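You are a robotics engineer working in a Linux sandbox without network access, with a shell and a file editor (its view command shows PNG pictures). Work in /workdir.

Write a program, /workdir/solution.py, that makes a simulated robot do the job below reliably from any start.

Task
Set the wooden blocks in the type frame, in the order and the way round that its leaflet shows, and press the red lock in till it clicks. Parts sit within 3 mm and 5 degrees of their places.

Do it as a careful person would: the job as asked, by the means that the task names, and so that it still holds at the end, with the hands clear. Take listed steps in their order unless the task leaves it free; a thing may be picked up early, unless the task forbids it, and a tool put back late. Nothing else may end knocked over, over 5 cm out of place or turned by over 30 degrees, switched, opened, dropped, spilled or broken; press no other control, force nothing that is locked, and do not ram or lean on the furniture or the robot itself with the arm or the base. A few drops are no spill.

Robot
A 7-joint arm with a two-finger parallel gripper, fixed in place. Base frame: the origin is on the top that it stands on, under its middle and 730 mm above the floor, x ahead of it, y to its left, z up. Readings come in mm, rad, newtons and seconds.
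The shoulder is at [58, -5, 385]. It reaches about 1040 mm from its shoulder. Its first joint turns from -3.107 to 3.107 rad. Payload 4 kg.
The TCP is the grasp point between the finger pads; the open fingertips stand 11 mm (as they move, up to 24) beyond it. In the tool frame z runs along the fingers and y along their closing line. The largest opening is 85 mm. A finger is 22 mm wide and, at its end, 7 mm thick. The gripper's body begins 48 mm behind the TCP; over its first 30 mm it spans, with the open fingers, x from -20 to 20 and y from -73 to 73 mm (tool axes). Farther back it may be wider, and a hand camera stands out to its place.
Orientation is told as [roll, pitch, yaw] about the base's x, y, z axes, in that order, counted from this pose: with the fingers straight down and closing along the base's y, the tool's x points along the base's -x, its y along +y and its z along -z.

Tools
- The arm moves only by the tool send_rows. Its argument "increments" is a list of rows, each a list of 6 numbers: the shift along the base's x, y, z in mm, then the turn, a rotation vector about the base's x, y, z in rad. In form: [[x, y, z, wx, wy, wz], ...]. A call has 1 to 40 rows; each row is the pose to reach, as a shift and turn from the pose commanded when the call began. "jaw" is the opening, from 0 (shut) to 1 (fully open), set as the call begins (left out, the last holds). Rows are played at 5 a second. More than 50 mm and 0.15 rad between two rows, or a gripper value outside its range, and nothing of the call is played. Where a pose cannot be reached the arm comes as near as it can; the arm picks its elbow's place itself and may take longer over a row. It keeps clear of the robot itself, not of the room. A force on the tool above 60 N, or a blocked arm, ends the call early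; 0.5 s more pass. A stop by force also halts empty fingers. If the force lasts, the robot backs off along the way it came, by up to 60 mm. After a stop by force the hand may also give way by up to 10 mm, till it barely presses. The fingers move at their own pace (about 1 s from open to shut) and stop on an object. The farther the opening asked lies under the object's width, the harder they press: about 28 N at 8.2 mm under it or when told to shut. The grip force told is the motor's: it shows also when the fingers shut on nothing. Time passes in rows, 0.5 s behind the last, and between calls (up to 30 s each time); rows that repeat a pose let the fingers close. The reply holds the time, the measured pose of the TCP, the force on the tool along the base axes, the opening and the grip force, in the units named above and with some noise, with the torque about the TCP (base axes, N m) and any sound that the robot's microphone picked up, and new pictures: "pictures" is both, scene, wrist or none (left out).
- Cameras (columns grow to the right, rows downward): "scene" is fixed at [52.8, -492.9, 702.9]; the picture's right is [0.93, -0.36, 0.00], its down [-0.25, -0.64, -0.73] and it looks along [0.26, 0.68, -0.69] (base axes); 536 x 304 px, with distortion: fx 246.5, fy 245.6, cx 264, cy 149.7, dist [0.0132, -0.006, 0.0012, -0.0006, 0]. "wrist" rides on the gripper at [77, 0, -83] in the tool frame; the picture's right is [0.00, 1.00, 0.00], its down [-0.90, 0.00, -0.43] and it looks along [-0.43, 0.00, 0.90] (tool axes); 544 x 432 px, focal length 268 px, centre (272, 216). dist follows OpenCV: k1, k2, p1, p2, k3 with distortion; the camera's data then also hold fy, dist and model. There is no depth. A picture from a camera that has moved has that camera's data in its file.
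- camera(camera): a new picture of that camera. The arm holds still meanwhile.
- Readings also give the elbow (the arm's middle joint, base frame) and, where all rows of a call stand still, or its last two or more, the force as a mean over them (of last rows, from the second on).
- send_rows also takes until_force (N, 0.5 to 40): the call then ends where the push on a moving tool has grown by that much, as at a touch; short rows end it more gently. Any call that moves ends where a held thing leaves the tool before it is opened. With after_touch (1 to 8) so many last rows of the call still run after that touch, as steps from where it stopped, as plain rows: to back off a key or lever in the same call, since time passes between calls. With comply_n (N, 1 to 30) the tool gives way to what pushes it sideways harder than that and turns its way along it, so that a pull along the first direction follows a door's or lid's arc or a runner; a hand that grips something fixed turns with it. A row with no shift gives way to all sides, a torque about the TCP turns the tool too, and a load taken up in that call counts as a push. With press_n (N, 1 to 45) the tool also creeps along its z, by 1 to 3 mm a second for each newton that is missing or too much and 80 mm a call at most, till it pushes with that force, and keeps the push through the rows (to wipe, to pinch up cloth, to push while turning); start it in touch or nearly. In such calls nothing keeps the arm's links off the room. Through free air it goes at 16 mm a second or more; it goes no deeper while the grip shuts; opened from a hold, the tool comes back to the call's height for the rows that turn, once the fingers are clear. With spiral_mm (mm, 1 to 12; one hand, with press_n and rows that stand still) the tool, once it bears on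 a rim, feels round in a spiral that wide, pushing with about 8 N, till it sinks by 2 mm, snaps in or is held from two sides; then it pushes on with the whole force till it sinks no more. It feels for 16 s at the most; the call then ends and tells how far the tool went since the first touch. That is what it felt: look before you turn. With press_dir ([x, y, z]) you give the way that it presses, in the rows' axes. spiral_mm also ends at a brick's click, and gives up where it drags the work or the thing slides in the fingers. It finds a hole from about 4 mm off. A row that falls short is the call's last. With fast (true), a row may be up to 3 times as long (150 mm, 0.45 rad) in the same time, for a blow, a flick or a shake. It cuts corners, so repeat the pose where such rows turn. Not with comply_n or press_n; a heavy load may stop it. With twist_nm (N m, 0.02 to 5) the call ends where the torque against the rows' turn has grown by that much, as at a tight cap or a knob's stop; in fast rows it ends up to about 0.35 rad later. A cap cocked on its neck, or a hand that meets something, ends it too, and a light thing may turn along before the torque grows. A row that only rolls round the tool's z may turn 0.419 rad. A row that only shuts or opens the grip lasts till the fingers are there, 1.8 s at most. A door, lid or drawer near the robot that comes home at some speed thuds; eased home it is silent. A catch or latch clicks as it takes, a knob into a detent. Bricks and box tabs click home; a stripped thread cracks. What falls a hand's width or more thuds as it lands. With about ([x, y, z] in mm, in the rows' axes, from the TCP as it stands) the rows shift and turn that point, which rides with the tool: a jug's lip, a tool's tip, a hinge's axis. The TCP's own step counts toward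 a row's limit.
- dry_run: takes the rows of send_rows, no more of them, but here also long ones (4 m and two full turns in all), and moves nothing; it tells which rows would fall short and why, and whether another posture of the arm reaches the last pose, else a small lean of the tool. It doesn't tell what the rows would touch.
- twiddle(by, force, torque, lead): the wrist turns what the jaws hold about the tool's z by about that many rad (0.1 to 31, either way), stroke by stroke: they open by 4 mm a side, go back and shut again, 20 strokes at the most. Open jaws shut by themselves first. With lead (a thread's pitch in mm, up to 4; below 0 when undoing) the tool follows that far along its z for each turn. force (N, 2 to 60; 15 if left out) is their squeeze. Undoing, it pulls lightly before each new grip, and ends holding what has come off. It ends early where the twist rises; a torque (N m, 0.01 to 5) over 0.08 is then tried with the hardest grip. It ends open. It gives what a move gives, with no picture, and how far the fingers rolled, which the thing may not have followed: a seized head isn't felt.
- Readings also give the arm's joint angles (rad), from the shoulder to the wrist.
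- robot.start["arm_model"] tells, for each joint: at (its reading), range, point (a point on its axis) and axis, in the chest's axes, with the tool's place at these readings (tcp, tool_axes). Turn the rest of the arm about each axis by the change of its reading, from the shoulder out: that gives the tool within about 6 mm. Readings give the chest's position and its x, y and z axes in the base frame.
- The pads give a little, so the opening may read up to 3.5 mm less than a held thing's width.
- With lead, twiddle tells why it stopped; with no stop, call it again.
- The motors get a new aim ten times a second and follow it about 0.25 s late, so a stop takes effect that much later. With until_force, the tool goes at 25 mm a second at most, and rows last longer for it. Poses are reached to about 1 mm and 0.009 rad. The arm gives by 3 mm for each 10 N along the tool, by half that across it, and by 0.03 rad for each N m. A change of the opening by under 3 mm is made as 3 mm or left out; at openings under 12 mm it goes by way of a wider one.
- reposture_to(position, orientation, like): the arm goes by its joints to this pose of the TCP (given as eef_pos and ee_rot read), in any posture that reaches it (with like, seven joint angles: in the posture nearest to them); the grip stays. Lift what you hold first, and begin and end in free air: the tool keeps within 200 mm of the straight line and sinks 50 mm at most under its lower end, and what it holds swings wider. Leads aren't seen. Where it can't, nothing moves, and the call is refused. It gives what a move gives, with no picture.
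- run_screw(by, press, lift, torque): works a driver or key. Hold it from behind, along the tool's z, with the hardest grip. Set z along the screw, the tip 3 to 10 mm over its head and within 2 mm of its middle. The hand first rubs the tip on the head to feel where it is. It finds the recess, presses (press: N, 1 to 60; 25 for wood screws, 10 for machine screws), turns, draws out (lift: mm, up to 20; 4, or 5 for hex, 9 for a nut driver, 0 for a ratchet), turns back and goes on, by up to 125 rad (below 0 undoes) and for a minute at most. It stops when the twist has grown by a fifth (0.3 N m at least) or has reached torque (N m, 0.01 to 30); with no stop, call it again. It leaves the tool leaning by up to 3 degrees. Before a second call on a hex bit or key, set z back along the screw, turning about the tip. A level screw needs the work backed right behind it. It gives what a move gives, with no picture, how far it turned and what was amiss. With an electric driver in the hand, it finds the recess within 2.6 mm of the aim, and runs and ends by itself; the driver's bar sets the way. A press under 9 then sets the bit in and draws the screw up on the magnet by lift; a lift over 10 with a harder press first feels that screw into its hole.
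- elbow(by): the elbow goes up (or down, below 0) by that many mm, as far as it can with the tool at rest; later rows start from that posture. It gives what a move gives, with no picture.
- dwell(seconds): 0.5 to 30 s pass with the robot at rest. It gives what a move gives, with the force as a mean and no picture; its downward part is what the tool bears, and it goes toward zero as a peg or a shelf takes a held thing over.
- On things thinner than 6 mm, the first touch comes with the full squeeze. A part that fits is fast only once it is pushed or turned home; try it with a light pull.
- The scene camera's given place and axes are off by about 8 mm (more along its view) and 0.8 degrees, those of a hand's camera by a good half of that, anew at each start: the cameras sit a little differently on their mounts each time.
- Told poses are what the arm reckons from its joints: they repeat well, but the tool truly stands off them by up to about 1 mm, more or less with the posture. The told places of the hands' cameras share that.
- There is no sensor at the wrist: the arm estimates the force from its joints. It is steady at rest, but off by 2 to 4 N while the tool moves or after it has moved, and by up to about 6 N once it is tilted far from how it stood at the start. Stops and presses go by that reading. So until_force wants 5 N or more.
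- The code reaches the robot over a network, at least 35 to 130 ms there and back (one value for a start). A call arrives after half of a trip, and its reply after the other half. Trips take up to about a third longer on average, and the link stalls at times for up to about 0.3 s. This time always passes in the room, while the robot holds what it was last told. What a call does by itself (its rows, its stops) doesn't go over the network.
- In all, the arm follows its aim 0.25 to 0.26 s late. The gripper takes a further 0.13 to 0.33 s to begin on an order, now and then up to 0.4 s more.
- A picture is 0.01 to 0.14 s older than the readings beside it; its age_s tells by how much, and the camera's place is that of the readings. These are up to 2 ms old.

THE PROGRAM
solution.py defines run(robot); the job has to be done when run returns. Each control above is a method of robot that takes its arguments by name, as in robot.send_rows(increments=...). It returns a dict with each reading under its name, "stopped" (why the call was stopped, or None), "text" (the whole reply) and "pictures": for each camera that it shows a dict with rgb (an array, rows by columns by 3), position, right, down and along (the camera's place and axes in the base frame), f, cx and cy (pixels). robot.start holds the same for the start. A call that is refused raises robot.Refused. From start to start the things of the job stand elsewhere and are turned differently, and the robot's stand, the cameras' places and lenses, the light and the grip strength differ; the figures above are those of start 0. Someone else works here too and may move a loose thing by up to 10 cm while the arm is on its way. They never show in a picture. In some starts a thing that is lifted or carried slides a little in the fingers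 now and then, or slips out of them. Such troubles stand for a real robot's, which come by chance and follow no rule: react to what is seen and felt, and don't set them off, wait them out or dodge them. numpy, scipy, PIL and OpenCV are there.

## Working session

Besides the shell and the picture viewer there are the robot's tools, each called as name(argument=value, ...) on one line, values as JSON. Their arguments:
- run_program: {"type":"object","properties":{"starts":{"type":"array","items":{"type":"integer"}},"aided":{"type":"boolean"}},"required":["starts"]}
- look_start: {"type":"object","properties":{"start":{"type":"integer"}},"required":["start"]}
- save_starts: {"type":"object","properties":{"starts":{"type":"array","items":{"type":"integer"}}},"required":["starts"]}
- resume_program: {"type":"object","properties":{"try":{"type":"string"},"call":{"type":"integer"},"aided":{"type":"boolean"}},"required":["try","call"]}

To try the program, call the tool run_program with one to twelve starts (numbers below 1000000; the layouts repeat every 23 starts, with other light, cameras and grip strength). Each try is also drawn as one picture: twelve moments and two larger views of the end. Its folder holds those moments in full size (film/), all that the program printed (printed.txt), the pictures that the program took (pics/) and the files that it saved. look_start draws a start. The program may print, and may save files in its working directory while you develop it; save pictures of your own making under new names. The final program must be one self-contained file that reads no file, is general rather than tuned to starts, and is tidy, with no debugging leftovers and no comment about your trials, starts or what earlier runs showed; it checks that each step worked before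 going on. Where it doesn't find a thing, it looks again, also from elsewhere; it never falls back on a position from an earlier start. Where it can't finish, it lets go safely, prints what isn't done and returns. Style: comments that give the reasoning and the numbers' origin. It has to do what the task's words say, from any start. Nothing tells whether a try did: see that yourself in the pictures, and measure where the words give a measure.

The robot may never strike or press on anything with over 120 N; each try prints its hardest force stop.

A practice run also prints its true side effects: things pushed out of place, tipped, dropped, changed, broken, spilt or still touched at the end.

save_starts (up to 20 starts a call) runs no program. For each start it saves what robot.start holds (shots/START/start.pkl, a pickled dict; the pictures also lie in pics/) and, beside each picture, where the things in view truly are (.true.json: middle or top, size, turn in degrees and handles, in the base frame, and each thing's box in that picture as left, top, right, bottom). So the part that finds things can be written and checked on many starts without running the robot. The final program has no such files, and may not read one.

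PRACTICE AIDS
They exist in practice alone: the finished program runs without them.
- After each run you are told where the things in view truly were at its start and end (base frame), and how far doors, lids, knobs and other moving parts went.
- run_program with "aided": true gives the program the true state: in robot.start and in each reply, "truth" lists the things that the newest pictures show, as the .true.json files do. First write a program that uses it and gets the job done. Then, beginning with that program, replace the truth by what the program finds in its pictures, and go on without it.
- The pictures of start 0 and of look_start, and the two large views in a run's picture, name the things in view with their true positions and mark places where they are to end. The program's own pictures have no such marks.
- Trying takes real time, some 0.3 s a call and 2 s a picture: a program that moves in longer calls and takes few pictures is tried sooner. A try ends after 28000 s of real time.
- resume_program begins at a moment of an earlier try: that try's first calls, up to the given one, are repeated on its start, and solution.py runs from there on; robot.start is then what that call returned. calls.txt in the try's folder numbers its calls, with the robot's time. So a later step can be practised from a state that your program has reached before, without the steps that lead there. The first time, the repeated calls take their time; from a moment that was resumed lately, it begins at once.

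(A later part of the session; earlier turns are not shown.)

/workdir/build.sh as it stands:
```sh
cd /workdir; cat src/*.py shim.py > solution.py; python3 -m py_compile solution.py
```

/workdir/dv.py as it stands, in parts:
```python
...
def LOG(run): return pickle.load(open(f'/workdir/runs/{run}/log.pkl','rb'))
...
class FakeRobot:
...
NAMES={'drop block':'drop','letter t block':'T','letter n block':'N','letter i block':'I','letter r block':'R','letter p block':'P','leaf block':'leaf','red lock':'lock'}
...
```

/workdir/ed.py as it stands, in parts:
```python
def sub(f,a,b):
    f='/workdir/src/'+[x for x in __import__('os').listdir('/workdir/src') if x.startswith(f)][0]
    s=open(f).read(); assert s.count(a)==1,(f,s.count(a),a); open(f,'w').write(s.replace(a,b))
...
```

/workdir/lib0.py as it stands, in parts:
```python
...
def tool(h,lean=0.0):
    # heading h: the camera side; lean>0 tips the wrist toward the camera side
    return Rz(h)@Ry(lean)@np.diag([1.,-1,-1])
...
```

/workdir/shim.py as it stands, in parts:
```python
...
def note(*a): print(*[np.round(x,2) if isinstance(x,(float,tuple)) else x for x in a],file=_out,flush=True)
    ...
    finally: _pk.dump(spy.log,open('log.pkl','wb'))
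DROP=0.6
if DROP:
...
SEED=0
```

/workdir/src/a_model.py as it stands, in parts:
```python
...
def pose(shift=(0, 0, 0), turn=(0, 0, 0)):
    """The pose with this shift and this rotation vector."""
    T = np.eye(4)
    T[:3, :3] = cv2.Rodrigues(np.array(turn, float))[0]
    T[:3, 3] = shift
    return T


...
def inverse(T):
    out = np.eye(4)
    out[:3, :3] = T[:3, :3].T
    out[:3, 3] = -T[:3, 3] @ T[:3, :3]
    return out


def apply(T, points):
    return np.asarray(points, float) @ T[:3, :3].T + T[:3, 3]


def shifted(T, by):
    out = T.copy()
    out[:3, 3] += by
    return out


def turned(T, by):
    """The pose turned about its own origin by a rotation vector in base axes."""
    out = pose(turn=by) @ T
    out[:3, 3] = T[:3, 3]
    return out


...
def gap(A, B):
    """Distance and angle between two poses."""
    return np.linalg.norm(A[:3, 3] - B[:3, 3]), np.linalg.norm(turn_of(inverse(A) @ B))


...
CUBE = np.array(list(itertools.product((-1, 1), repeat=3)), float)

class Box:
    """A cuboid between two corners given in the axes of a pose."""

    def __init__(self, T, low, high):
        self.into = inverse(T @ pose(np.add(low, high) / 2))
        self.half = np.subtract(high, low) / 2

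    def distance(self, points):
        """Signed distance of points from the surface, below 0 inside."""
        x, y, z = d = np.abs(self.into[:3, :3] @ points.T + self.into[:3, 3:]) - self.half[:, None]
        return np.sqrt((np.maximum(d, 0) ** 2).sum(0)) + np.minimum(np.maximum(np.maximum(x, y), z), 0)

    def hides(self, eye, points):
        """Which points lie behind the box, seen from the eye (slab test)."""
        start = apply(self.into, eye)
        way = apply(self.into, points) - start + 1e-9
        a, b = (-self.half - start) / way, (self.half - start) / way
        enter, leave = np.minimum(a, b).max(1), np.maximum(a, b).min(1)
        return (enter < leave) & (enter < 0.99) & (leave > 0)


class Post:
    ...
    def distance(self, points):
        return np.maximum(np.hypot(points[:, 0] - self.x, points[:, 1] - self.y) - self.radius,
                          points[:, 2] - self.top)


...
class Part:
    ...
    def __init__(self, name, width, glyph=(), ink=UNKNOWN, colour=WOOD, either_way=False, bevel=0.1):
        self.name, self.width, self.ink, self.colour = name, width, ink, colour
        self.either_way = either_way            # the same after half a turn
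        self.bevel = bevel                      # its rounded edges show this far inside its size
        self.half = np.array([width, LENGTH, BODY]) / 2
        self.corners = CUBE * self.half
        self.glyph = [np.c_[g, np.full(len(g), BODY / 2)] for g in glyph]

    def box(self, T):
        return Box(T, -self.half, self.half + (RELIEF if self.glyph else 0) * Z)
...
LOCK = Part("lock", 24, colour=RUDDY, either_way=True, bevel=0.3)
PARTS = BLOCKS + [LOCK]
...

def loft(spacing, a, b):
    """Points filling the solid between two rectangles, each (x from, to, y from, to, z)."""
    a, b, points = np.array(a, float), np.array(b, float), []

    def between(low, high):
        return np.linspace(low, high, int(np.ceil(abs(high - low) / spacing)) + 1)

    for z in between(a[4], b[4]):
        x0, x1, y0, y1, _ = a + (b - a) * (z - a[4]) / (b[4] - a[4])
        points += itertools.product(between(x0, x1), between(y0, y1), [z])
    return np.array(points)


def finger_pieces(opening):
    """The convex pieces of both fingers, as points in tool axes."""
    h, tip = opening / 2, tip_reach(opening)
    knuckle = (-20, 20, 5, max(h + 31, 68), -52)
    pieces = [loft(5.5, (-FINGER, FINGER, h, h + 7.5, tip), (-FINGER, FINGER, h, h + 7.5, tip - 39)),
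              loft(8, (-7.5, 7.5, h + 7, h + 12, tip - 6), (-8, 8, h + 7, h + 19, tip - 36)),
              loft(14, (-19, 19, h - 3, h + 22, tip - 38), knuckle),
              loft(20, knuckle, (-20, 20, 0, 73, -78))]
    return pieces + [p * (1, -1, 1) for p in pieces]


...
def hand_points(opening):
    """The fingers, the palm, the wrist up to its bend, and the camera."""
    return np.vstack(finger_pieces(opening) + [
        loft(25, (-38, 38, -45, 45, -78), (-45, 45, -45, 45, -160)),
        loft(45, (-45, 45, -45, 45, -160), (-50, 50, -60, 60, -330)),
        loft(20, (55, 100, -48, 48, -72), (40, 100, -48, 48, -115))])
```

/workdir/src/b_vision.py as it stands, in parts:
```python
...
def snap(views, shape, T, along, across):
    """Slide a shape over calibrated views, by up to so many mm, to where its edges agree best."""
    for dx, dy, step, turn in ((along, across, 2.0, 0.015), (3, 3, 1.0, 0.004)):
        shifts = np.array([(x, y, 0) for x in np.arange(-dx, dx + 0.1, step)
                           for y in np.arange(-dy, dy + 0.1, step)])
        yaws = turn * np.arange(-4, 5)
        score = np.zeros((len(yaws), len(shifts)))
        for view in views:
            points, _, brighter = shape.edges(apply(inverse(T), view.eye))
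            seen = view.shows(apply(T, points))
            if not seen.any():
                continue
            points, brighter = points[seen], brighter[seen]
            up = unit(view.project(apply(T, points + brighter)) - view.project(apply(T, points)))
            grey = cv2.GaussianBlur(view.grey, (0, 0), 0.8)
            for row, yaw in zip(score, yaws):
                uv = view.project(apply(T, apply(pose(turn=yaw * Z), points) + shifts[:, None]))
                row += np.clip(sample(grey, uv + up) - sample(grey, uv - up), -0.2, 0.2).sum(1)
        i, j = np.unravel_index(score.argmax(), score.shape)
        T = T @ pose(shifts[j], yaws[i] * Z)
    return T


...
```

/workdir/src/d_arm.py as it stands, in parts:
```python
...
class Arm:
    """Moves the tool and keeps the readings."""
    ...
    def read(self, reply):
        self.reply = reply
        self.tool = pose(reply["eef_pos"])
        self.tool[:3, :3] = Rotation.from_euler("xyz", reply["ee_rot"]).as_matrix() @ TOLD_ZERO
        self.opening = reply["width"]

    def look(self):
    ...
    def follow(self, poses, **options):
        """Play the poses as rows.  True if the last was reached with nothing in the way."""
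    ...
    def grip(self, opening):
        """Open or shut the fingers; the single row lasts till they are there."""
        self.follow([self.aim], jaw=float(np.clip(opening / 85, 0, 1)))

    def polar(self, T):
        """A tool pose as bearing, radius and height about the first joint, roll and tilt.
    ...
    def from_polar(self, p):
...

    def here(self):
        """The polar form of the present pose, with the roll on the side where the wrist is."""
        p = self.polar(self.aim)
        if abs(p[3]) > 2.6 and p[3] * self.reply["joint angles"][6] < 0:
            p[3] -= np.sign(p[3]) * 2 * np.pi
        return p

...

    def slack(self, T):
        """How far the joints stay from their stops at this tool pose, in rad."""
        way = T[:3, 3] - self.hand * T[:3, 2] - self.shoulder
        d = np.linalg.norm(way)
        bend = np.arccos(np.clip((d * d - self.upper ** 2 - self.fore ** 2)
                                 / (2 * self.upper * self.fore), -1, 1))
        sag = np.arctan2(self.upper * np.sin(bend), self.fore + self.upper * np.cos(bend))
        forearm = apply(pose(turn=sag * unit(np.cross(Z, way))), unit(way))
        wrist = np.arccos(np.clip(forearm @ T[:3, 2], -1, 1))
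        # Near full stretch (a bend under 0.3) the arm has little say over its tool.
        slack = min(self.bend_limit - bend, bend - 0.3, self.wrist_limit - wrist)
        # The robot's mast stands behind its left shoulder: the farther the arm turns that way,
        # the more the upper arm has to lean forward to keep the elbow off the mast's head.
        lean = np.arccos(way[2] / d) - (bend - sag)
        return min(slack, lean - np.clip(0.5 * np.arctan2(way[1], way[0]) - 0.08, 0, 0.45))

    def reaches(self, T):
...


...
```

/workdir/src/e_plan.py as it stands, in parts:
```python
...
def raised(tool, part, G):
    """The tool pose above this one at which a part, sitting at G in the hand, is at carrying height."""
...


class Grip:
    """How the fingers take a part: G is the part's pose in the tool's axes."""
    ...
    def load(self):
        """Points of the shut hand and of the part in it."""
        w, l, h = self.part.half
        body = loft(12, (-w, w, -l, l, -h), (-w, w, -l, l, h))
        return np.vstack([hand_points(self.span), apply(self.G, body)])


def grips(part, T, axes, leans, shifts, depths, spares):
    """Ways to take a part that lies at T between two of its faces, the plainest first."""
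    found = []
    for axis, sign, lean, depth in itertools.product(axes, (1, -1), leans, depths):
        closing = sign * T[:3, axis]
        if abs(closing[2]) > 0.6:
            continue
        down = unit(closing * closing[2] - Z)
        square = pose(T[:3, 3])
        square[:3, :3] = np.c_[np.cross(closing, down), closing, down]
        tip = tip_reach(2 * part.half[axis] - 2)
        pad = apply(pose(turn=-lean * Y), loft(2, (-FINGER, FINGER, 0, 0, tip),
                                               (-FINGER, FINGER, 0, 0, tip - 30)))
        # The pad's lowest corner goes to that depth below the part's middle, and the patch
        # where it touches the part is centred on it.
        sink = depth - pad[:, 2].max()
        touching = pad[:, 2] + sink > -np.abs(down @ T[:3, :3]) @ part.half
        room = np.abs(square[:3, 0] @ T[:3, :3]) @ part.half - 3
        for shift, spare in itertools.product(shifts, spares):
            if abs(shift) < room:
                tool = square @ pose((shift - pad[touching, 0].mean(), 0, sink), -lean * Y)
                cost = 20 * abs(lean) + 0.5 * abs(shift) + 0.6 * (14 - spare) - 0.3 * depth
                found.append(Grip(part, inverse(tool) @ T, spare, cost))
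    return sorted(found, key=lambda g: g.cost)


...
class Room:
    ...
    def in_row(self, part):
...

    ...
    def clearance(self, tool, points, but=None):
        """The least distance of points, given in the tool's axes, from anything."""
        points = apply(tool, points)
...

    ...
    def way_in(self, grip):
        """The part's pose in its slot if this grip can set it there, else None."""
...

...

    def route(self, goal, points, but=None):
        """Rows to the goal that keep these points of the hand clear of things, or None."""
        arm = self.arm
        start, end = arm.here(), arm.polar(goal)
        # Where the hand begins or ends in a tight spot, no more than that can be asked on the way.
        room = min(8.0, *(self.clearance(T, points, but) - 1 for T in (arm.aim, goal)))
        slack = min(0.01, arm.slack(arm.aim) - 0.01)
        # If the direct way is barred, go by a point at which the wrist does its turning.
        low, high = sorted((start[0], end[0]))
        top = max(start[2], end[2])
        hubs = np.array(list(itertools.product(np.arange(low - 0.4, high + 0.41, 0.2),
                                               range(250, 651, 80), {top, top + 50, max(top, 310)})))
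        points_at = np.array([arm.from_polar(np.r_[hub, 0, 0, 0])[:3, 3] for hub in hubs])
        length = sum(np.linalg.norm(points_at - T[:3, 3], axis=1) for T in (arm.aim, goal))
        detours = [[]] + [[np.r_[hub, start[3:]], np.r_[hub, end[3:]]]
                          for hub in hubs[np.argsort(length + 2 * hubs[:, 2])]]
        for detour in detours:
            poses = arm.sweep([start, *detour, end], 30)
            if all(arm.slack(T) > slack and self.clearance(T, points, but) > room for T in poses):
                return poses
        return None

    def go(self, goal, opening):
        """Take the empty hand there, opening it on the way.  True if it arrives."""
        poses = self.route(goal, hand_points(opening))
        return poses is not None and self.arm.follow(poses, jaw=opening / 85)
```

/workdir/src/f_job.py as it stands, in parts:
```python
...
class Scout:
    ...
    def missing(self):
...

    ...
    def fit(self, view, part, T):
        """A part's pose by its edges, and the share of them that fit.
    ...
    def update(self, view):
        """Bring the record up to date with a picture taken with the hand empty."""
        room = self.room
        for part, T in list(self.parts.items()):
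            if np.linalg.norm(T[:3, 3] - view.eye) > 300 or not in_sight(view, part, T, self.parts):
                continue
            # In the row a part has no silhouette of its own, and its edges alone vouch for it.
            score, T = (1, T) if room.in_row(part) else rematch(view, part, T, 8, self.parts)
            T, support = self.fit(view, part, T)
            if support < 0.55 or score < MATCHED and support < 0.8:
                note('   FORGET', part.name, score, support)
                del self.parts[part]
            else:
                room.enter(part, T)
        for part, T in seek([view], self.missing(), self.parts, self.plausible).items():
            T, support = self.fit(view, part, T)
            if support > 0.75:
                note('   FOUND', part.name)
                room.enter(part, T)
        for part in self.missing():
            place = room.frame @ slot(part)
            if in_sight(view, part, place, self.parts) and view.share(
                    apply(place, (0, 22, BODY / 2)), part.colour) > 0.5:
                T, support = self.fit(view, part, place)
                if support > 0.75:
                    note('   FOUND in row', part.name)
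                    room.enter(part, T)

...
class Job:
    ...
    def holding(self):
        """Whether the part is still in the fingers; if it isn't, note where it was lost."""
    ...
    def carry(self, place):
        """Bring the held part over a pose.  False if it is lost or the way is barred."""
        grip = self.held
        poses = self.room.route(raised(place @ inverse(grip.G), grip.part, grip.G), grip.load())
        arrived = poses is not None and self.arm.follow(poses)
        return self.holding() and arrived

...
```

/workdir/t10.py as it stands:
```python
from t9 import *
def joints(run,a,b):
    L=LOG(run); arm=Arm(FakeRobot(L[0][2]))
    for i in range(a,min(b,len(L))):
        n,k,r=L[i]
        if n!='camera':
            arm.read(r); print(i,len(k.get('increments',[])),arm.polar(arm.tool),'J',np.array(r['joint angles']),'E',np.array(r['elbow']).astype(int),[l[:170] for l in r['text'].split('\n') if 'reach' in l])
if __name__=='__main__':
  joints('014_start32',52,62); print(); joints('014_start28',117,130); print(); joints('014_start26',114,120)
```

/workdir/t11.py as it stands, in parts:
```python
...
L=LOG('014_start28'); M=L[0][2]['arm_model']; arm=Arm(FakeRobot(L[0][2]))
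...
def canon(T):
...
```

```bash
cd /workdir && export OMP_NUM_THREADS=1 OPENBLAS_NUM_THREADS=1 && python3 -c "
from t11 import *
print(np.array(M['range']), arm.upper, arm.fore, arm.hand, arm.shoulder)
joints('014_start32',44,64); print(); joints('014_start28',105,130)
for z in (75,120,150,170,200):
    print(z,[(r,round(canon(arm.from_polar([0,r,z,0,0,0]))[5],2)) for r in (200,240,280,320,360,400)])
" | cut -c1-200
```

```text
[[-3.05  3.05]
 [-2.2   2.2 ]
 [-3.05  3.05]
 [ 0.03  2.53]
 [-3.05  3.05]
 [-2.04  2.04]
 [-3.05  3.05]] 420.8597628664446 314.4796018822207 309.5002100160838 [ 59.9   0.  384.7]
44 15 [  0.62 540.24 170.1    0.    -0.    -0.  ] J [ 0.84  0.81  0.38  1.49 -0.34  0.91  0.27] E [269 223 673] []
46 17 [  0.78 617.67 169.8    2.    -0.     0.  ] J [ 0.7   0.96 -0.18  1.12  0.17  1.07  1.9 ] E [327 216 628] []
48 6 [  0.77 463.52  82.9    1.96  -0.22   0.29] J [ 1.17  0.82  0.35  2.12  0.31 -0.04  1.45] E [186 283 670] []
50 1 [  0.77 464.08  69.1    1.95  -0.23   0.29] J [ 1.17  0.86  0.36  2.13  0.31 -0.1   1.44] E [191 293 657] []
51 7 [  0.77 464.3   48.8    1.96  -0.23   0.29] J [ 1.17  0.92  0.36  2.12  0.3  -0.15  1.44] E [195 306 638] []
52 1 [  0.77 464.16  49.     1.96  -0.23   0.29] J [ 1.17  0.92  0.36  2.12  0.3  -0.15  1.44] E [196 307 639] []
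53 3 [  0.76 464.24  83.1    1.97  -0.23   0.29] J [ 1.16  0.82  0.35  2.13  0.33 -0.07  1.45] E [190 280 670] []
54 36 [  0.5  599.71  62.8   -1.28  -0.01  -1.18] J [ 0.83  1.46 -0.33  1.13 -1.66 -1.56  0.53] E [347 304 432] []
56 16 [  0.5  600.18  37.6   -1.28  -0.01  -1.33] J [ 0.9   1.61 -0.27  0.96 -1.65 -1.64  0.54] E [326 325 368] []
57 1 [  0.51 600.63  38.    -1.29  -0.01  -1.33] J [ 0.9   1.62 -0.26  0.94 -1.65 -1.65  0.55] E [324 326 364] []
58 2 [  0.51 598.91  71.    -1.29  -0.02  -1.33] J [ 0.89  1.55 -0.27  1.02 -1.66 -1.66  0.55] E [328 324 396] []
59 11 [  0.47 605.46  74.5   -1.25  -0.    -0.01] J [ 0.09  1.26 -0.91  1.2  -2.14 -1.12  1.3 ] E [458  29 516] []
61 24 [  0.48 603.38  74.1    0.64   0.    -0.01] J [-0.02  1.54 -1.46  1.22 -1.64 -1.47  3.06] E [480 -18 406] ['out of reach, approached as far as the arm can: row 16 (row 16: joint 7 at its end (1 
62 9 [  0.48 603.69  74.6    0.64  -0.    -0.01] J [-0.02  1.61 -1.6   1.22 -1.52 -1.57  3.06] E [480 -19 374] ['out of reach, approached as far as the arm can: row 1 (row 1: joint 7 at its end (1 is 
63 9 [  0.48 603.61  74.4    0.64  -0.    -0.01] J [-0.02  1.61 -1.6   1.22 -1.52 -1.57  3.06] E [480 -18 374] ['out of reach, approached as far as the arm can: row 1 (row 1: joint 7 at its end (1 is 

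105 1 [  0.31 269.23  53.9    0.48   0.    -0.  ] J [ 0.78  0.91  0.66  2.46  1.36 -0.52 -0.88] E [304 230 640] []
106 10 [  0.31 268.84  40.7    0.48  -0.     0.  ] J [ 0.79  0.96  0.65  2.46  1.29 -0.54 -0.84] E [310 240 622] []
107 5 [  0.3  263.27  40.8    0.49  -0.     0.  ] J [ 0.78  0.97  0.66  2.47  1.27 -0.56 -0.8 ] E [313 239 619] []
108 1 [  0.3  263.24  40.8    0.49   0.    -0.  ] J [ 0.77  0.97  0.67  2.48  1.26 -0.57 -0.78] E [315 239 619] []
109 2 [  0.3  263.41  75.9    0.49  -0.    -0.  ] J [ 0.77  0.82  0.66  2.48  1.48 -0.46 -0.96] E [288 209 668] []
111 13 [  0.26 379.73  75.4   -1.08  -0.     0.  ] J [ 0.88  0.98  0.92  2.11  1.89 -0.77 -3.06] E [292 266 615] []
113 1 [  0.26 379.02  58.2   -1.08  -0.     0.  ] J [ 0.85  1.01  0.88  2.11  1.84 -0.74 -3.02] E [302 265 603] []
114 9 [  0.26 378.55  32.4   -1.08  -0.     0.  ] J [ 0.83  1.07  0.83  2.1   1.75 -0.71 -2.96] E [316 268 583] []
115 1 [  0.27 378.73  32.6   -1.08   0.    -0.  ] J [ 0.83  1.06  0.82  2.11  1.74 -0.7  -2.95] E [315 268 585] []
116 4 [  0.26 378.06  74.9   -1.08   0.    -0.  ] J [ 0.87  0.97  0.9   2.12  1.89 -0.74 -3.05] E [292 262 619] []
117 11 [  0.35 310.7   74.4    0.19   0.    -0.  ] J [ 0.8   0.82  0.63  2.33  1.76 -0.46 -1.58] E [281 219 668] []
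118 1 [  0.4  300.63  74.8    0.26   0.     0.  ] J [ 0.82  0.81  0.59  2.36  1.72 -0.42 -1.46] E [272 220 674] []
119 1 [  0.4  300.49  74.6    0.26   0.     0.  ] J [ 0.82  0.81  0.59  2.36  1.72 -0.42 -1.46] E [272 220 674] []
120 1 [  0.4  300.45  74.5    0.26   0.     0.  ] J [ 0.82  0.81  0.59  2.36  1.72 -0.42 -1.46] E [272 220 674] []
121 1 [  0.4  300.65  94.8    0.26   0.    -0.  ] J [ 0.86  0.75  0.65  2.36  1.87 -0.45 -1.59] E [253 215 689] []
122 6 [  0.41 340.91 170.7    1.01  -0.     0.  ] J [ 0.98  0.58  0.78  2.2   2.44 -0.63 -1.41] E [195 190 735] []
124 6 [  0.13 299.95 169.8    2.    -0.     0.  ] J [ 0.56  0.46  0.56  2.32  2.59 -0.48 -0.56] E [225  96 759] []
126 17 [ -0.07 241.69 169.9   -0.     0.    -0.01] J [ 0.76  0.57  1.17  2.51  2.14 -0.64 -1.98] E [235 154 734] []
128 14 [  0.09 287.76 169.8   -1.58   0.     0.  ] J [ 0.86  1.66  2.17  2.37  1.96 -2.05 -3.06] E [346 306 339] ['out of reach, approached as far as the arm can: row 12 (row 12: joint 6, 7 at its end
129 3 [  0.09 285.67 170.    -1.59   0.     0.  ] J [ 0.86  1.66  2.17  2.38  1.96 -2.05 -3.06] E [345 307 341] ['out of reach, approached as far as the arm can: row 1 (row 1: joint 6, 7 at its end (1
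75 [(200, np.float64(-0.31)), (240, np.float64(-0.14)), (280, np.float64(0.0)), (320, np.float64(0.12)), (360, np.float64(0.23)), (400, np.float64(0.33))]
120 [(200, np.float64(-0.06)), (240, np.float64(0.06)), (280, np.float64(0.17)), (320, np.float64(0.27)), (360, np.float64(0.36)), (400, np.float64(0.45))]
150 [(200, np.float64(0.11)), (240, np.float64(0.21)), (280, np.float64(0.29)), (320, np.float64(0.37)), (360, np.float64(0.45)), (400, np.float64(0.53))]
170 [(200, np.float64(0.23)), (240, np.float64(0.3)), (280, np.float64(0.38)), (320, np.float64(0.45)), (360, np.float64(0.52)), (400, np.float64(0.59))]
200 [(200, np.float64(0.4)), (240, np.float64(0.45)), (280, np.float64(0.5)), (320, np.float64(0.56)), (360, np.float64(0.62)), (400, np.float64(0.68))]
```

```bash
cd /workdir && export OMP_NUM_THREADS=1 OPENBLAS_NUM_THREADS=1 && cat > t12.py <<'E'
from t11 import *
import glob,os
for d in sorted(glob.glob('runs/01[2-4]_*')):
    run=os.path.basename(d)
    try: L=LOG(run)
    except Exception as e: continue
    arm=Arm(FakeRobot(L[0][2])); rows=[]
    for i,(n,k,r) in enumerate(L):
        if n=='camera': continue
        arm.read(r); p=arm.polar(arm.tool); rows.append([i,*r['joint angles'],p[3],r['elbow'][2],p[1]])
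    a=np.array(rows); j5=a[:,5]
    trig=[(int(x[0]),round(x[5],1),round(x[7]+y[8]-x[8],1),round(y[7],1)) for x,y in zip(a,a[1:]) if abs(x[5])>1.5 and abs(x[7]+y[8]-x[8])>2.6 and abs(y[8]-x[8])>0.1]
    print(run,'j5 %.1f %.1f'%(j5.min(),j5.max()),'j3 %.1f %.1f'%(a[:,3].min(),a[:,3].max()),'j7 %.1f %.1f'%(a[:,7].min(),a[:,7].max()),'elbow z>=%d'%a[:,9].min(),'n>1.6:',(abs(j5)>1.6).sum(),[tuple(float(v) for v in t) for t in trig[:4]])
E
python3 t12.py | cut -c1-220
```

```text
012_start0 j5 -1.5 0.4 j3 -0.6 0.6 j7 -2.4 1.5 elbow z>=531 n>1.6: 0 []
012_start1 j5 -0.0 0.1 j3 -0.2 0.1 j7 1.7 2.4 elbow z>=729 n>1.6: 0 []
012_start10 j5 0.0 0.1 j3 -0.1 -0.1 j7 2.0 2.0 elbow z>=756 n>1.6: 0 []
012_start3 j5 -1.1 0.4 j3 -0.3 1.0 j7 -1.2 2.1 elbow z>=463 n>1.6: 0 []
012_start5 j5 -0.9 0.5 j3 -0.4 0.7 j7 -2.2 2.1 elbow z>=455 n>1.6: 0 []
012_start7 j5 -0.3 2.0 j3 -1.3 0.4 j7 -2.7 1.3 elbow z>=423 n>1.6: 23 [(74.0, 1.9, -2.6, -1.9)]
013_start0 j5 -1.1 0.6 j3 -0.8 0.4 j7 -2.4 1.4 elbow z>=536 n>1.6: 0 []
013_start1 j5 -1.2 0.5 j3 -0.4 0.9 j7 -1.4 2.4 elbow z>=603 n>1.6: 0 []
013_start10 j5 -1.8 0.1 j3 -0.2 1.3 j7 -1.2 2.4 elbow z>=517 n>1.6: 5 [(25.0, -1.5, 2.9, 2.3)]
013_start11 j5 -1.2 -0.1 j3 -0.3 1.5 j7 -2.3 1.9 elbow z>=453 n>1.6: 0 []
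013_start2 j5 -0.9 1.1 j3 -0.9 0.4 j7 -2.0 1.2 elbow z>=503 n>1.6: 0 []
013_start3 j5 -0.8 0.6 j3 -0.4 1.1 j7 -1.2 2.0 elbow z>=468 n>1.6: 0 []
013_start4 j5 -0.6 0.7 j3 -0.7 0.3 j7 -1.6 2.4 elbow z>=572 n>1.6: 0 []
013_start6 j5 -1.7 0.7 j3 -0.3 0.9 j7 -1.3 2.1 elbow z>=492 n>1.6: 3 []
013_start8 j5 -0.7 1.2 j3 -0.6 0.6 j7 -1.4 2.4 elbow z>=439 n>1.6: 0 []
014_start26 j5 -0.5 0.8 j3 -0.7 0.5 j7 -1.8 2.4 elbow z>=584 n>1.6: 0 []
014_start28 j5 -0.5 2.6 j3 -0.8 2.2 j7 -3.1 1.6 elbow z>=339 n>1.6: 80 [(126.0, 2.1, -3.6, -3.1)]
014_start32 j5 -2.1 0.5 j3 -1.7 1.0 j7 -1.6 3.1 elbow z>=364 n>1.6: 6 [(59.0, -2.1, 3.2, 3.1)]
014_start34 j5 -0.9 1.1 j3 -1.0 1.2 j7 -1.9 2.0 elbow z>=464 n>1.6: 0 []
```

```bash
cd /workdir && export OMP_NUM_THREADS=1 OPENBLAS_NUM_THREADS=1 && cat ed.py && cat dv.py | head -50 && python3 -c "
from dv import *
import glob,os
L=LOG('013_start1'); print([ (t['name']) for t in L[0][2]['truth']]); print(L[0][2]['truth'][0])
"; cat runs/013_start1/printed.txt | head; ls runs/013_start1
```

```text
def sub(f,a,b):
    f='/workdir/src/'+[x for x in __import__('os').listdir('/workdir/src') if x.startswith(f)][0]
    s=open(f).read(); assert s.count(a)==1,(f,s.count(a),a); open(f,'w').write(s.replace(a,b))
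def between(f,a,b,new):
    f='/workdir/src/'+[x for x in __import__('os').listdir('/workdir/src') if x.startswith(f)][0]
    s=open(f).read(); i=s.index(a); j=s.index(b,i) if b else len(s); open(f,'w').write(s[:i]+new+s[j:])
import pickle,glob,sys,time
import numpy as np, cv2
np.set_printoptions(precision=2,suppress=True,linewidth=200)
for f in sorted(glob.glob('/workdir/src/*.py')): exec(compile(open(f).read(),f,'exec'),globals())
def LOG(run): return pickle.load(open(f'/workdir/runs/{run}/log.pkl','rb'))
def sheet(ims,name,cols=3,scale=1):
    ims=[cv2.resize(np.ascontiguousarray(i),None,fx=scale,fy=scale,interpolation=cv2.INTER_CUBIC) if scale!=1 else i for i in ims]
    while len(ims)%cols: ims.append(np.zeros_like(ims[0]))
    cv2.imwrite(f'/workdir/tmp/{name}.png',np.vstack([np.hstack(ims[i:i+cols]) for i in range(0,len(ims),cols)]))
class FakeRobot:
    def __init__(s,start): s.start=start
def views_of(L,mount=np.eye(4)):
    arm=Arm(FakeRobot(L[0][2])); out=[]
    for n,k,r in L[1:]:
        if 'eef_pos' in r: arm.read(r)
        if n=='camera' and 'wrist' in r['pictures']:
            p=dict(r['pictures']['wrist']); p['position']=p['position']-arm.offset
            v=View(p,mount,arm.tool,arm.opening); v.tool=arm.tool.copy(); v.truth=r.get('truth'); v.opening=arm.opening; out.append(v)
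    return out
NAMES={'drop block':'drop','letter t block':'T','letter n block':'N','letter i block':'I','letter r block':'R','letter p block':'P','leaf block':'leaf','red lock':'lock'}
BY={p.name:p for p in PARTS}
def truths(L):
    out={}
    for n,k,r in L:
        for t in r.get('truth') or []:
            out.setdefault(NAMES.get(t['name'],t['name']),t)
    return out
def tpose(t): return flat(t['centre'][0],t['centre'][1],BODY/2,np.radians(t['yaw']))
def draw(v,items,scale=1):
    im=cv2.resize(v.rgb[:,:,::-1].astype(np.uint8),None,fx=scale,fy=scale,interpolation=cv2.INTER_CUBIC)
    for shape,T,col in items:
        p=shape.edges(apply(inverse(T),v.eye))[0]
        for u in v.project(apply(T,p)):
            u=(u+0.5)*scale-0.5
            if abs(u).max()<5000: cv2.circle(im,tuple(int(round(a*16)) for a in u),8,col,-1,cv2.LINE_AA,4)
    return im
def note(*a): print(*a)
def pics(run,idx,name='a',cols=3,scale=1):
    L=LOG(run); sheet([L[i][2]['pictures']['wrist']['rgb'][:,:,::-1] for i in idx],name,cols,scale)
def cams(run): return [i for i,(n,k,r) in enumerate(LOG(run)) if n=='camera']
['drop block', 'letter t block', 'letter n block', 'letter i block', 'letter r block', 'letter p block', 'leaf block', 'red lock', 'scrap tray', 'type leaflet']
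{'name': 'drop block', 'centre': [390.0, 298.0, 12.0], 'size': [27.0, 50.0, 23.0], 'yaw': -31.0, 'tilt': 0, 'foot_top_z': [0.0, 23.0]}
calls.txt
film
film.png
log.pkl
notes.txt
pics
printed.txt
solution.py
```

```bash
cd /workdir && export OMP_NUM_THREADS=1 OPENBLAS_NUM_THREADS=1 && python3 -c "
from dv import *
import glob,os,collections
for d in sorted(glob.glob('runs/01[1-4]_*')):
    run=os.path.basename(d)
    try: L=LOG(run)
    except Exception: continue
    S=collections.defaultdict(set)
    for n,k,r in L:
        for t in r.get('truth') or []:
            if t['name'] not in NAMES: S[t['name']].add((*map(int,t['centre']),int(t['yaw'])))
    print(run,{k[:12]:(len(v),list(v)[0]) for k,v in S.items()})
" | cut -c1-330 | tail -12
```

```text
Traceback (most recent call last):
  File "<string>", line 11, in <module>
    if t['name'] not in NAMES: S[t['name']].add((*map(int,t['centre']),int(t['yaw'])))
                                                                           ~^^^^^^^
KeyError: 'yaw'
```

```bash
cd /workdir && export OMP_NUM_THREADS=1 OPENBLAS_NUM_THREADS=1 && python3 -c "
from dv import *
import glob,os,collections
for d in sorted(glob.glob('runs/01[1-4]_*')):
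    run=os.path.basename(d)
    try: L=LOG(run)
    except Exception: continue
    S=collections.defaultdict(set)
    for n,k,r in L:
        for t in r.get('truth') or []:
            if t['name'] not in NAMES: S[t['name']].add(tuple(int(x) for x in t.get('centre',t.get('top',[0]))))
    print(run,{k[:12]:(len(v),list(v)[0]) for k,v in S.items()})
" | cut -c1-230 | tail -14
```

```text
012_start7 {'blue ink': (1, (191, -283, 14)), 'pink ink': (1, (141, -361, 14)), 'type leaflet': (1, (309, 233, 133)), 'scrap tray': (1, (721, 417, 13)), 'green tape': (1, (117, -230, 10)), 'mini squeege': (1, (6, -213, 9)), 'long 
013_start0 {'blue ink': (1, (120, -283, 14)), 'green tape': (1, (46, -230, 10)), 'type leaflet': (1, (230, 339, 133)), 'scrap tray': (1, (650, 417, 13)), 'mini squeege': (1, (-64, -213, 9)), 'long clamp b': (1, (880, 449, 5)), 'sq
013_start1 {'scrap tray': (1, (651, 417, 13)), 'type leaflet': (1, (163, 408, 133)), 'green tape': (1, (46, -230, 10)), 'mini squeege': (1, (-64, -213, 9)), 'blue ink': (1, (120, -283, 14)), 'pink ink': (1, (71, -361, 14)), 'kit b
013_start10 {'type leaflet': (1, (224, 316, 133)), 'scrap tray': (1, (686, 382, 13)), 'long clamp b': (1, (916, 414, 5)), 'green tape': (1, (81, -265, 10)), 'blue ink': (1, (156, -318, 14)), 'mini squeege': (1, (-29, -248, 9)), 'p
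013_start11 {'type leaflet': (1, (276, 388, 133)), 'scrap tray': (1, (721, 417, 13)), 'long clamp b': (1, (951, 449, 5)), 'squeegee han': (1, (880, 619, 30)), 'squeegee lea': (1, (704, 795, 133)), 'green tape': (1, (117, -230, 10)
013_start2 {'blue ink': (1, (-65, -335, 14)), 'pink ink': (1, (-155, -355, 14)), 'green tape': (1, (-80, -245, 10)), 'type leaflet': (1, (432, 70, 133)), 'scrap tray': (1, (805, -215, 13)), 'long clamp b': (1, (990, -355, 5)), 'sq
013_start3 {'scrap tray': (1, (-105, 315, 13)), 'long clamp b': (1, (-290, 455, 5)), 'type leaflet': (1, (454, 16, 133)), 'blue ink': (1, (765, 435, 14)), 'green tape': (1, (780, 345, 10)), 'mini squeege': (1, (846, 255, 9)), 'pin
013_start4 {'type leaflet': (1, (252, 314, 133)), 'scrap tray': (1, (686, 382, 13)), 'long clamp b': (1, (916, 414, 5)), 'green tape': (1, (81, -265, 10)), 'mini squeege': (1, (-29, -248, 9)), 'squeegee han': (1, (845, 584, 30))}
013_start6 {'type leaflet': (1, (-66, 641, 134)), 'scrap tray': (1, (265, 755, 13)), 'green tape': (1, (295, -130, 10)), 'blue ink': (1, (385, -115, 14)), 'mini squeege': (1, (205, -196, 9)), 'pink ink': (1, (405, -205, 14)), 'kit
013_start8 {'type leaflet': (1, (466, 35, 133)), 'green tape': (1, (780, 345, 10)), 'blue ink': (1, (765, 435, 14)), 'scrap tray': (1, (-105, 315, 13)), 'mini squeege': (1, (846, 255, 9)), 'long clamp b': (1, (-290, 455, 5)), 'squ
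014_start26 {'type leaflet': (1, (454, 16, 133)), 'green tape': (1, (780, 345, 10)), 'blue ink': (1, (765, 435, 14)), 'mini squeege': (1, (846, 255, 9)), 'pink ink': (1, (855, 455, 14)), 'scrap tray': (1, (-105, 315, 13))}
014_start28 {'type leaflet': (1, (204, 465, 133)), 'scrap tray': (1, (686, 453, 13)), 'long clamp b': (1, (916, 485, 5)), 'squeegee han': (1, (845, 654, 30)), 'blue ink': (1, (156, -247, 14)), 'green tape': (1, (81, -194, 10)), 'm
014_start32 {'scrap tray': (1, (-105, 315, 13)), 'long clamp b': (1, (-290, 455, 5)), 'type leaflet': (1, (450, 31, 133)), 'blue ink': (1, (765, 435, 14)), 'green tape': (1, (780, 345, 10)), 'pink ink': (1, (855, 455, 14)), 'mini 
014_start34 {'type leaflet': (1, (276, 388, 133)), 'scrap tray': (1, (721, 417, 13)), 'squeegee han': (1, (880, 619, 30)), 'long clamp b': (1, (951, 449, 5)), 'squeegee lea': (1, (704, 795, 133)), 'green tape': (1, (117, -230, 10)
```

```bash
cd /workdir && cp -r src src_v2 && python3 - <<'E'
from ed import *
sub('d','''        self.opening = reply["width"]
''','''        self.opening, self.joints = reply["width"], reply["joint angles"]
''')
sub('d','''p[3] * self.reply["joint angles"][6] < 0''','''p[3] * self.joints[6] < 0''')
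sub('d','''    def slack(self, T):''','''    def wound(self, goal):
        """Whether the wrist has turned over, so that its last joint would run out on the way there.

        It can do so where the hand passes through the line of the forearm.
        """
        off = self.joints[6] - self.here()[3]
        return abs(off) > 1.3 and abs(self.polar(goal)[3] + off) > 2.7

    def reposture(self):
        """Keep the tool's pose, but go by joints to the plain posture, with the arm in one plane."""
        bearing, _, _, roll, _, _ = self.here()
        try:
            self.read(self.robot.reposture_to(position=self.reply["eef_pos"],
                                              orientation=self.reply["ee_rot"],
                                              like=[bearing, 0.5, 0, 2.4, 0, 0.25, roll]))
        except self.robot.Refused:
            return False
        self.aim = self.tool.copy()
        return True

    def slack(self, T):''')
between('e','''    def go(self, goal, opening):''',None,'''    def unwind(self, points, **options):
        """Turn the wrist back to its plain posture.

        That swings the hand by up to 200 mm, the least where it is nearly in line with the
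        forearm: low and close to the base.  There, a spot far from the leaflet is taken.
        """
        arm = self.arm
        bearing, _, _, roll, _, _ = arm.here()
        roll = np.clip(roll - arm.joints[6], -2, 2)             # the last joint near its middle
        spots = [arm.from_polar([bearing + by, 280, 140, roll, 0, 0]) for by in np.arange(-1.5, 1.6, 0.3)]

        def cost(T):
            return gap(T, arm.aim)[0] / 10 - min(200, self.screens[0].distance(apply(T, points)).min())

        for spot in sorted(filter(arm.reaches, spots), key=cost)[:3]:
            poses = self.route(spot, points)
            if poses is not None and arm.follow(poses, **options) and arm.reposture():
                note('UNWOUND', arm.joints)
                return

    def travel(self, goal, points, **options):
        """Go there with these points of the hand clear of things.  True if the hand arrives."""
        if self.screens and self.arm.wound(goal):
            self.unwind(points, **options)
        poses = self.route(goal, points)
        return poses is not None and self.arm.follow(poses, **options)

    def go(self, goal, opening):
        """Take the empty hand there, opening it on the way."""
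        return self.travel(goal, hand_points(opening), jaw=opening / 85)
''')
sub('e','''    def route(self, goal, points, but=None):''','''    def route(self, goal, points):''')
sub('e','''self.clearance(T, points, but) - 1 for''','''self.clearance(T, points) - 1 for''')
sub('e','''self.clearance(T, points, but) > room''','''self.clearance(T, points) > room''')
sub('f','''        poses = self.room.route(raised(place @ inverse(grip.G), grip.part, grip.G), grip.load())
        arrived = poses is not None and self.arm.follow(poses)
''','''        arrived = self.room.travel(raised(place @ inverse(grip.G), grip.part, grip.G), grip.load())
''')
# balanced leans
sub('e','''                cost = 20 * abs(lean) + 0.5 * abs(shift) + 0.6 * (14 - spare) - 0.3 * depth
                found.append(Grip(part, inverse(tool) @ T, spare, cost))''','''                G = inverse(tool) @ T
                # The hand's lean when it sets the part down, upright or else on an edge.
                later = abs(np.arccos(np.clip(-G[2, 2], -1, 1)) - np.pi / 2 * (T[2, 2] < -0.7))
                cost = 20 * max(abs(lean), later) + 0.5 * abs(shift) + 0.6 * (14 - spare) - 0.3 * depth
                found.append(Grip(part, G, spare, cost))''')
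# overlap guard
sub('a','''        self.corners = CUBE * self.half
''','''        self.corners = CUBE * self.half
        (w, l, h) = self.half
        self.body = loft(12, (-w, w, -l, l, -h), (-w, w, -l, l, h))
''')
between('a','''def loft(spacing''','''def finger_pieces''','')
sub('a','''class Box:''','''def loft(spacing, a, b):
    """Points filling the solid between two rectangles, each (x from, to, y from, to, z)."""
    a, b, points = np.array(a, float), np.array(b, float), []

    def between(low, high):
        return np.linspace(low, high, int(np.ceil(abs(high - low) / spacing)) + 1)

    for z in between(a[4], b[4]):
        x0, x1, y0, y1, _ = a + (b - a) * (z - a[4]) / (b[4] - a[4])
        points += itertools.product(between(x0, x1), between(y0, y1), [z])
    return np.array(points)


class Box:''')
sub('a','''        (w, l, h) = self.half''','''        w, l, h = self.half''')
sub('e','''        w, l, h = self.part.half
        body = loft(12, (-w, w, -l, l, -h), (-w, w, -l, l, h))
        return np.vstack([hand_points(self.span), apply(self.G, body)])''','''        return np.vstack([hand_points(self.span), apply(self.G, self.part.body)])''')
sub('f','''            T, support = self.fit(view, part, T)
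            if support > 0.75:
                note('   FOUND', part.name)''','''            T, support = self.fit(view, part, T)
            # One that seems to lie partly inside something else in truth leans on it.
            if support > 0.75 and room.clearance(T, part.body) > -2:
                note('   FOUND', part.name)''')
sub('f','''        for view in views:
            self.update(view)
        views = [view''','''        sought = self.missing()
        for view in views:
            self.update(view)
        # What a single picture made of the patch is now put to the test of all three.
        for part in sought:
            if part in self.parts and not self.room.in_row(part) and np.linalg.norm(
                    self.parts[part][:3, 3] - point) < 30:
                del self.parts[part]
        views = [view''')
E
sed -i 's/^DROP=0.6/DROP=0.6/' shim.py; sh build.sh; cat t7.py | head -60
```

```text
from dv import *
def mkroom(s):
    L=LOG(f'007_start{s}'); m,F,Q=pickle.load(open(f'tmp/cal{s}.pkl','rb')); tr=truths(L)
    arm=Arm(FakeRobot(L[0][2])); room=Room(arm); t=tr.get('type leaflet')
    LT=flat(*t['centre'][:2],0,np.radians(t['yaw']))@pose((0,-95.5,0)) if t else F@flat(320,241,0,-0.14)
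    room.furnish(F,LT); room.parts={p:tpose(tr[p.name]) for p in PARTS}
    return arm,room
def goto(arm,room,goal,pts,but=None):
    r=room.route(goal,pts,but)
    if r is None: s='NOROUTE'
    else:
        d=len(arm.sweep([arm.here(),arm.polar(goal)],30)); s='' if len(r)==d else 'via(z%.0f)'%max(T[2,3] for T in r)
    arm.aim=goal; arm.reply['joint angles'][6]=arm.polar(goal)[3]
    return s
def simulate(arm,room,tag):
    arm.aim=arm.from_polar(np.r_[arm.polar(room.frame)[:2],170,0,0,0]); line=''; t0=time.time()
    for p in PARTS:
        for k in range(4):
            g=room.plan(p,True)
            if g is None: line+=' | %s NOGRIP'%p.name; room.parts[p]=room.frame@slot(p); break
            T=room.parts[p]; tool=T@inverse(g.G); top=raised(tool,p,g.G)
            a=goto(arm,room,top,hand_points(g.opening))
            D=room.way_in(g); direct=D is not None
            if not direct: D=room.way_down(g,T)
            b=goto(arm,room,raised(D@inverse(g.G),p,g.G),g.load(),p)
            if not direct or g.cost>2 or a or b: line+=' | %s%s ax%d l%.2f c%.1f cl%.1f %s %s'%(p.name,'' if direct else '*',g.axis,tilt_of(tool@DOWN),g.cost,room.lane(tool,g,g.opening),a,b)
            room.parts[p]=D
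            if direct: break
    print(tag,'%.0fs'%(time.time()-t0),line,flush=True)
if __name__=='__main__':
    for s in map(int,sys.argv[1:]): simulate(*mkroom(s),s)
```

```bash
cd /workdir && python3 - <<'E'
from ed import *
sub('f','room.clearance(T, part.body) > -2','room.clearance(T, part.body * (1, 1, 0.6)) > -2')
s=open('shim.py').read()
i=s.index('DROP=')
s=s[:i]+'''DROP=0.6; TILT=0; SEED=0; LOCKOFF=0
if DROP or TILT:
    _carry=Job.carry; _done=set()
    def _c(s,place):
        g=s.held; rng=np.random.default_rng(int(abs(s.scout.first_tool[:3,3].sum()*10))+PARTS.index(g.part)*7+SEED)
        u=rng.random()
        if g.part not in _done and s.room.way_in(g) is not None and u<DROP:
            _done.add(g.part)
            poses=s.room.route(raised(place@inverse(g.G),g.part,g.G),g.load())
            if poses:
                k=max(0,len(poses)-1-int(rng.integers(0,3)))
                if k and not s.arm.follow(poses[:k]): return s.holding() and False
                P=shifted(poses[k],np.r_[rng.uniform(-12,12,2),0])
                s.arm.follow([P]); s.arm.follow([P],jaw=(g.span+8)/85); note('INJECTED DROP',g.part.name)
                return s.holding() and False
        elif g.part not in _done and s.room.way_in(g) is not None and (u<DROP+TILT or TILT and g.part is LOCK):
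            _done.add(g.part)
            for _ in range(60):
                P=shifted(s.arm.aim,np.r_[rng.uniform(-60,60,2),rng.uniform(5,40)])@pose(turn=rng.uniform(0.9,1.5)*Y)
                P=P if rng.random()<0.5 else turned(P,rng.uniform(-1,1)*Z)
                land=(P@g.G)[:3,3]*(1,1,0)+12*Z
                if not s.arm.reaches(P) or s.room.clearance(P,g.load())<10 or s.room.clearance(pose(land),np.array([[x,y,0.] for x in (-40,0,40) for y in (-40,0,40)]))<5: continue
                poses=s.room.route(P,g.load())
                if poses:
                    if not s.arm.follow(poses): return s.holding() and False
                    s.arm.follow([P],jaw=(g.span+14)/85); note('INJECTED TILT',g.part.name)
                    return s.holding() and False
        return _carry(s,place)
    Job.carry=_c
if LOCKOFF:
    _check=Job.check_grip
    def _k(s,view):
        ok=_check(s,view)
        if s.held.part is LOCK: s.held.G=shifted(s.held.G,np.array([LOCKOFF,0,0.]))
        return ok
    Job.check_grip=_k
'''
open('shim.py','w').write(s)
E
sh build.sh
```

```text
(no output)
```

run_program(starts=[26,28,32,30], aided=true)

```text
start 26: the program ran to its end; ended at 1557 s after 696 calls; force stops 0; side effects: none; picture: runs/016_start26/film.png
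truly, at the start (base frame, mm): drop block middle [358.0, 434.0, 12.0], turned -107.0 degrees; letter t block middle [93.0, 319.0, 12.0], turned 85.0 degrees; letter n block middle [183.0, 452.0, 12.0], turned 132.0 degrees; letter i block middle [585.0, 315.0, 12.0], turned -43.0 degrees; letter r block middle [468.0, 182.0, 12.0], turned -139.0 degrees; letter p block middle [571.0, 477.0, 12.0], turned -126.0 degrees; leaf block middle [475.0, 484.0, 12.0], turned 122.0 degrees; red lock middle [282.0, 404.0, 10.0], turned 67.0 degrees; type leaflet middle [454.0, 16.0, 133.0], turned -175.0 degrees
truly, at the end (base frame, mm): drop block middle [456.0, 315.0, 20.0], turned 180.0 degrees; letter t block middle [427.0, 315.0, 20.0], turned 180.0 degrees; letter n block middle [391.0, 315.0, 20.0], turned 0.0 degrees; letter i block middle [362.0, 315.0, 20.0], turned 0.0 degrees; letter r block middle [334.0, 315.0, 20.0], turned -180.0 degrees; letter p block middle [298.0, 315.0, 20.0], turned -180.0 degrees; leaf block middle [259.0, 315.0, 20.0], turned -180.0 degrees; red lock middle [223.0, 315.0, 18.0], turned 180.0 degrees; scrap tray middle [-105.0, 315.0, 13.0], turned 180.0 degrees; type leaflet middle [454.0, 16.0, 133.0], turned -175.0 degrees
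truly, parts that move: kit box inner wall turns from 90 (shut) to 0 (open) degrees: 0 at the start, 0 to 0 on the way, 0 at the end; kit box wall top turns from 90 (shut) to 0 (open) degrees: -0 at the start, -0 to -0 on the way, -0 at the end; kit box front wall turns from 90 (shut) to 0 (open) degrees: -0 at the start, -0 to -0 on the way, -0 at the end; kit box left front ear turns from 90 (shut) to 0 (open) degrees: -0 at the start, -0 to -0 on the way, -0 at the end

start 28: the program ran to its end; ended at 264 s after 94 calls; force stops 0; side effects: none; picture: runs/016_start28/film.png
truly, at the start (base frame, mm): drop block middle [703.0, 283.0, 12.0], turned -144.0 degrees; letter t block middle [390.0, 351.0, 12.0], turned -73.0 degrees; letter n block middle [426.0, 98.0, 12.0], turned -47.0 degrees; letter i block middle [197.0, 95.0, 12.0], turned -102.0 degrees; letter r block middle [582.0, 105.0, 12.0], turned -136.0 degrees; letter p block middle [505.0, 90.0, 12.0], turned 47.0 degrees; leaf block middle [247.0, 184.0, 12.0], turned -111.0 degrees; red lock middle [619.0, 347.0, 10.0], turned -138.0 degrees
truly, at the end (base frame, mm): drop block middle [290.0, 57.0, 20.0], turned 45.0 degrees; letter t block middle [416.0, 38.0, 25.0], turned 45.0 degrees; letter n block middle [426.0, 98.0, 12.0], turned -47.0 degrees; letter i block middle [197.0, 95.0, 12.0], turned -102.0 degrees; letter r block middle [582.0, 105.0, 12.0], turned -136.0 degrees; letter p block middle [505.0, 90.0, 12.0], turned 47.0 degrees; leaf block middle [247.0, 184.0, 12.0], turned -111.0 degrees; red lock middle [619.0, 347.0, 10.0], turned -138.0 degrees; blue ink middle [156.0, -247.0, 14.0], turned 65.0 degrees; green tape middle [81.0, -194.0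, 10.0], turned 45.0 degrees
Not done: the fingers can't get at the T.  The lock is not pressed in; blocks not set: T, N, I, R, P, leaf.

start 32: the program ran to its end; ended at 277 s after 137 calls; force stops 0; side effects: none; picture: runs/016_start32/film.png
truly, at the start (base frame, mm): drop block middle [218.0, 402.0, 12.0], turned 94.0 degrees; letter t block middle [79.0, 436.0, 12.0], turned 164.0 degrees; letter n block middle [416.0, 405.0, 12.0], turned 171.0 degrees; letter i block middle [306.0, 435.0, 12.0], turned 118.0 degrees; letter r block middle [303.0, 198.0, 12.0], turned 100.0 degrees; letter p block middle [380.0, 197.0, 12.0], turned 22.0 degrees; leaf block middle [634.0, 419.0, 12.0], turned -72.0 degrees; red lock middle [197.0, 461.0, 10.0], turned -84.0 degrees; scrap tray middle [-105.0, 315.0, 13.0], turned 180.0 degrees; long clamp bar middle [-290.0, 455.0, 5.0], turned -178.0 degrees
truly, at the end (base frame, mm): drop block middle [456.0, 315.0, 20.0], turned 180.0 degrees; letter t block middle [427.0, 315.0, 20.0], turned 180.0 degrees; letter n block middle [391.0, 315.0, 20.0], turned 180.0 degrees; letter i block middle [361.0, 315.0, 20.0], turned 180.0 degrees; letter r block middle [333.0, 315.0, 20.0], turned 180.0 degrees; letter p block middle [292.0, 311.0, 25.0], turned -176.0 degrees; leaf block middle [634.0, 419.0, 12.0], turned -72.0 degrees; red lock middle [197.0, 461.0, 10.0], turned -84.0 degrees; type leaflet middle [450.0, 31.0, 133.0], turned 174.0 degrees
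Not done: the fingers can't get at the P.  The lock is not pressed in; blocks not set: P, leaf.

start 30: the program ran to its end; ended at 220 s after 100 calls; force stops 0; side effects: none; picture: runs/016_start30/film.png
truly, at the start (base frame, mm): drop block middle [581.0, 2.0, 12.0], turned -48.0 degrees; letter t block middle [471.0, 472.0, 12.0], turned -149.0 degrees; letter n block middle [720.0, 144.0, 12.0], turned 150.0 degrees; letter i block middle [261.0, -56.0, 12.0], turned -60.0 degrees; letter r block middle [570.0, 78.0, 12.0], turned -50.0 degrees; letter p block middle [179.0, -17.0, 12.0], turned -141.0 degrees; leaf block middle [431.0, -51.0, 12.0], turned -176.0 degrees; red lock middle [580.0, 299.0, 10.0], turned 120.0 degrees; type leaflet middle [309.0, 233.0, 133.0], turned 46.0 degrees
truly, at the end (base frame, mm): drop block middle [325.0, 21.0, 20.0], turned 45.0 degrees; letter t block middle [346.0, 41.0, 20.0], turned 45.0 degrees; letter n block middle [371.0, 67.0, 20.0], turned -135.0 degrees; letter i block middle [401.0, 88.0, 25.0], turned -135.0 degrees; letter r block middle [570.0, 78.0, 12.0], turned -50.0 degrees; letter p block middle [179.0, -17.0, 12.0], turned -141.0 degrees; leaf block middle [431.0, -51.0, 12.0], turned -176.0 degrees; red lock middle [580.0, 299.0, 10.0], turned 120.0 degrees; type leaflet middle [309.0, 233.0, 133.0], turned 46.0 degrees; blue ink middle [191.0, -283.0, 14.0], turned 65.0 degrees; green tape middle [117.0, -230.0, 10.0], turned 45.0 degrees
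Not done: the fingers can't get at the I.  The lock is not pressed in; blocks not set: I, R, P, leaf.
```

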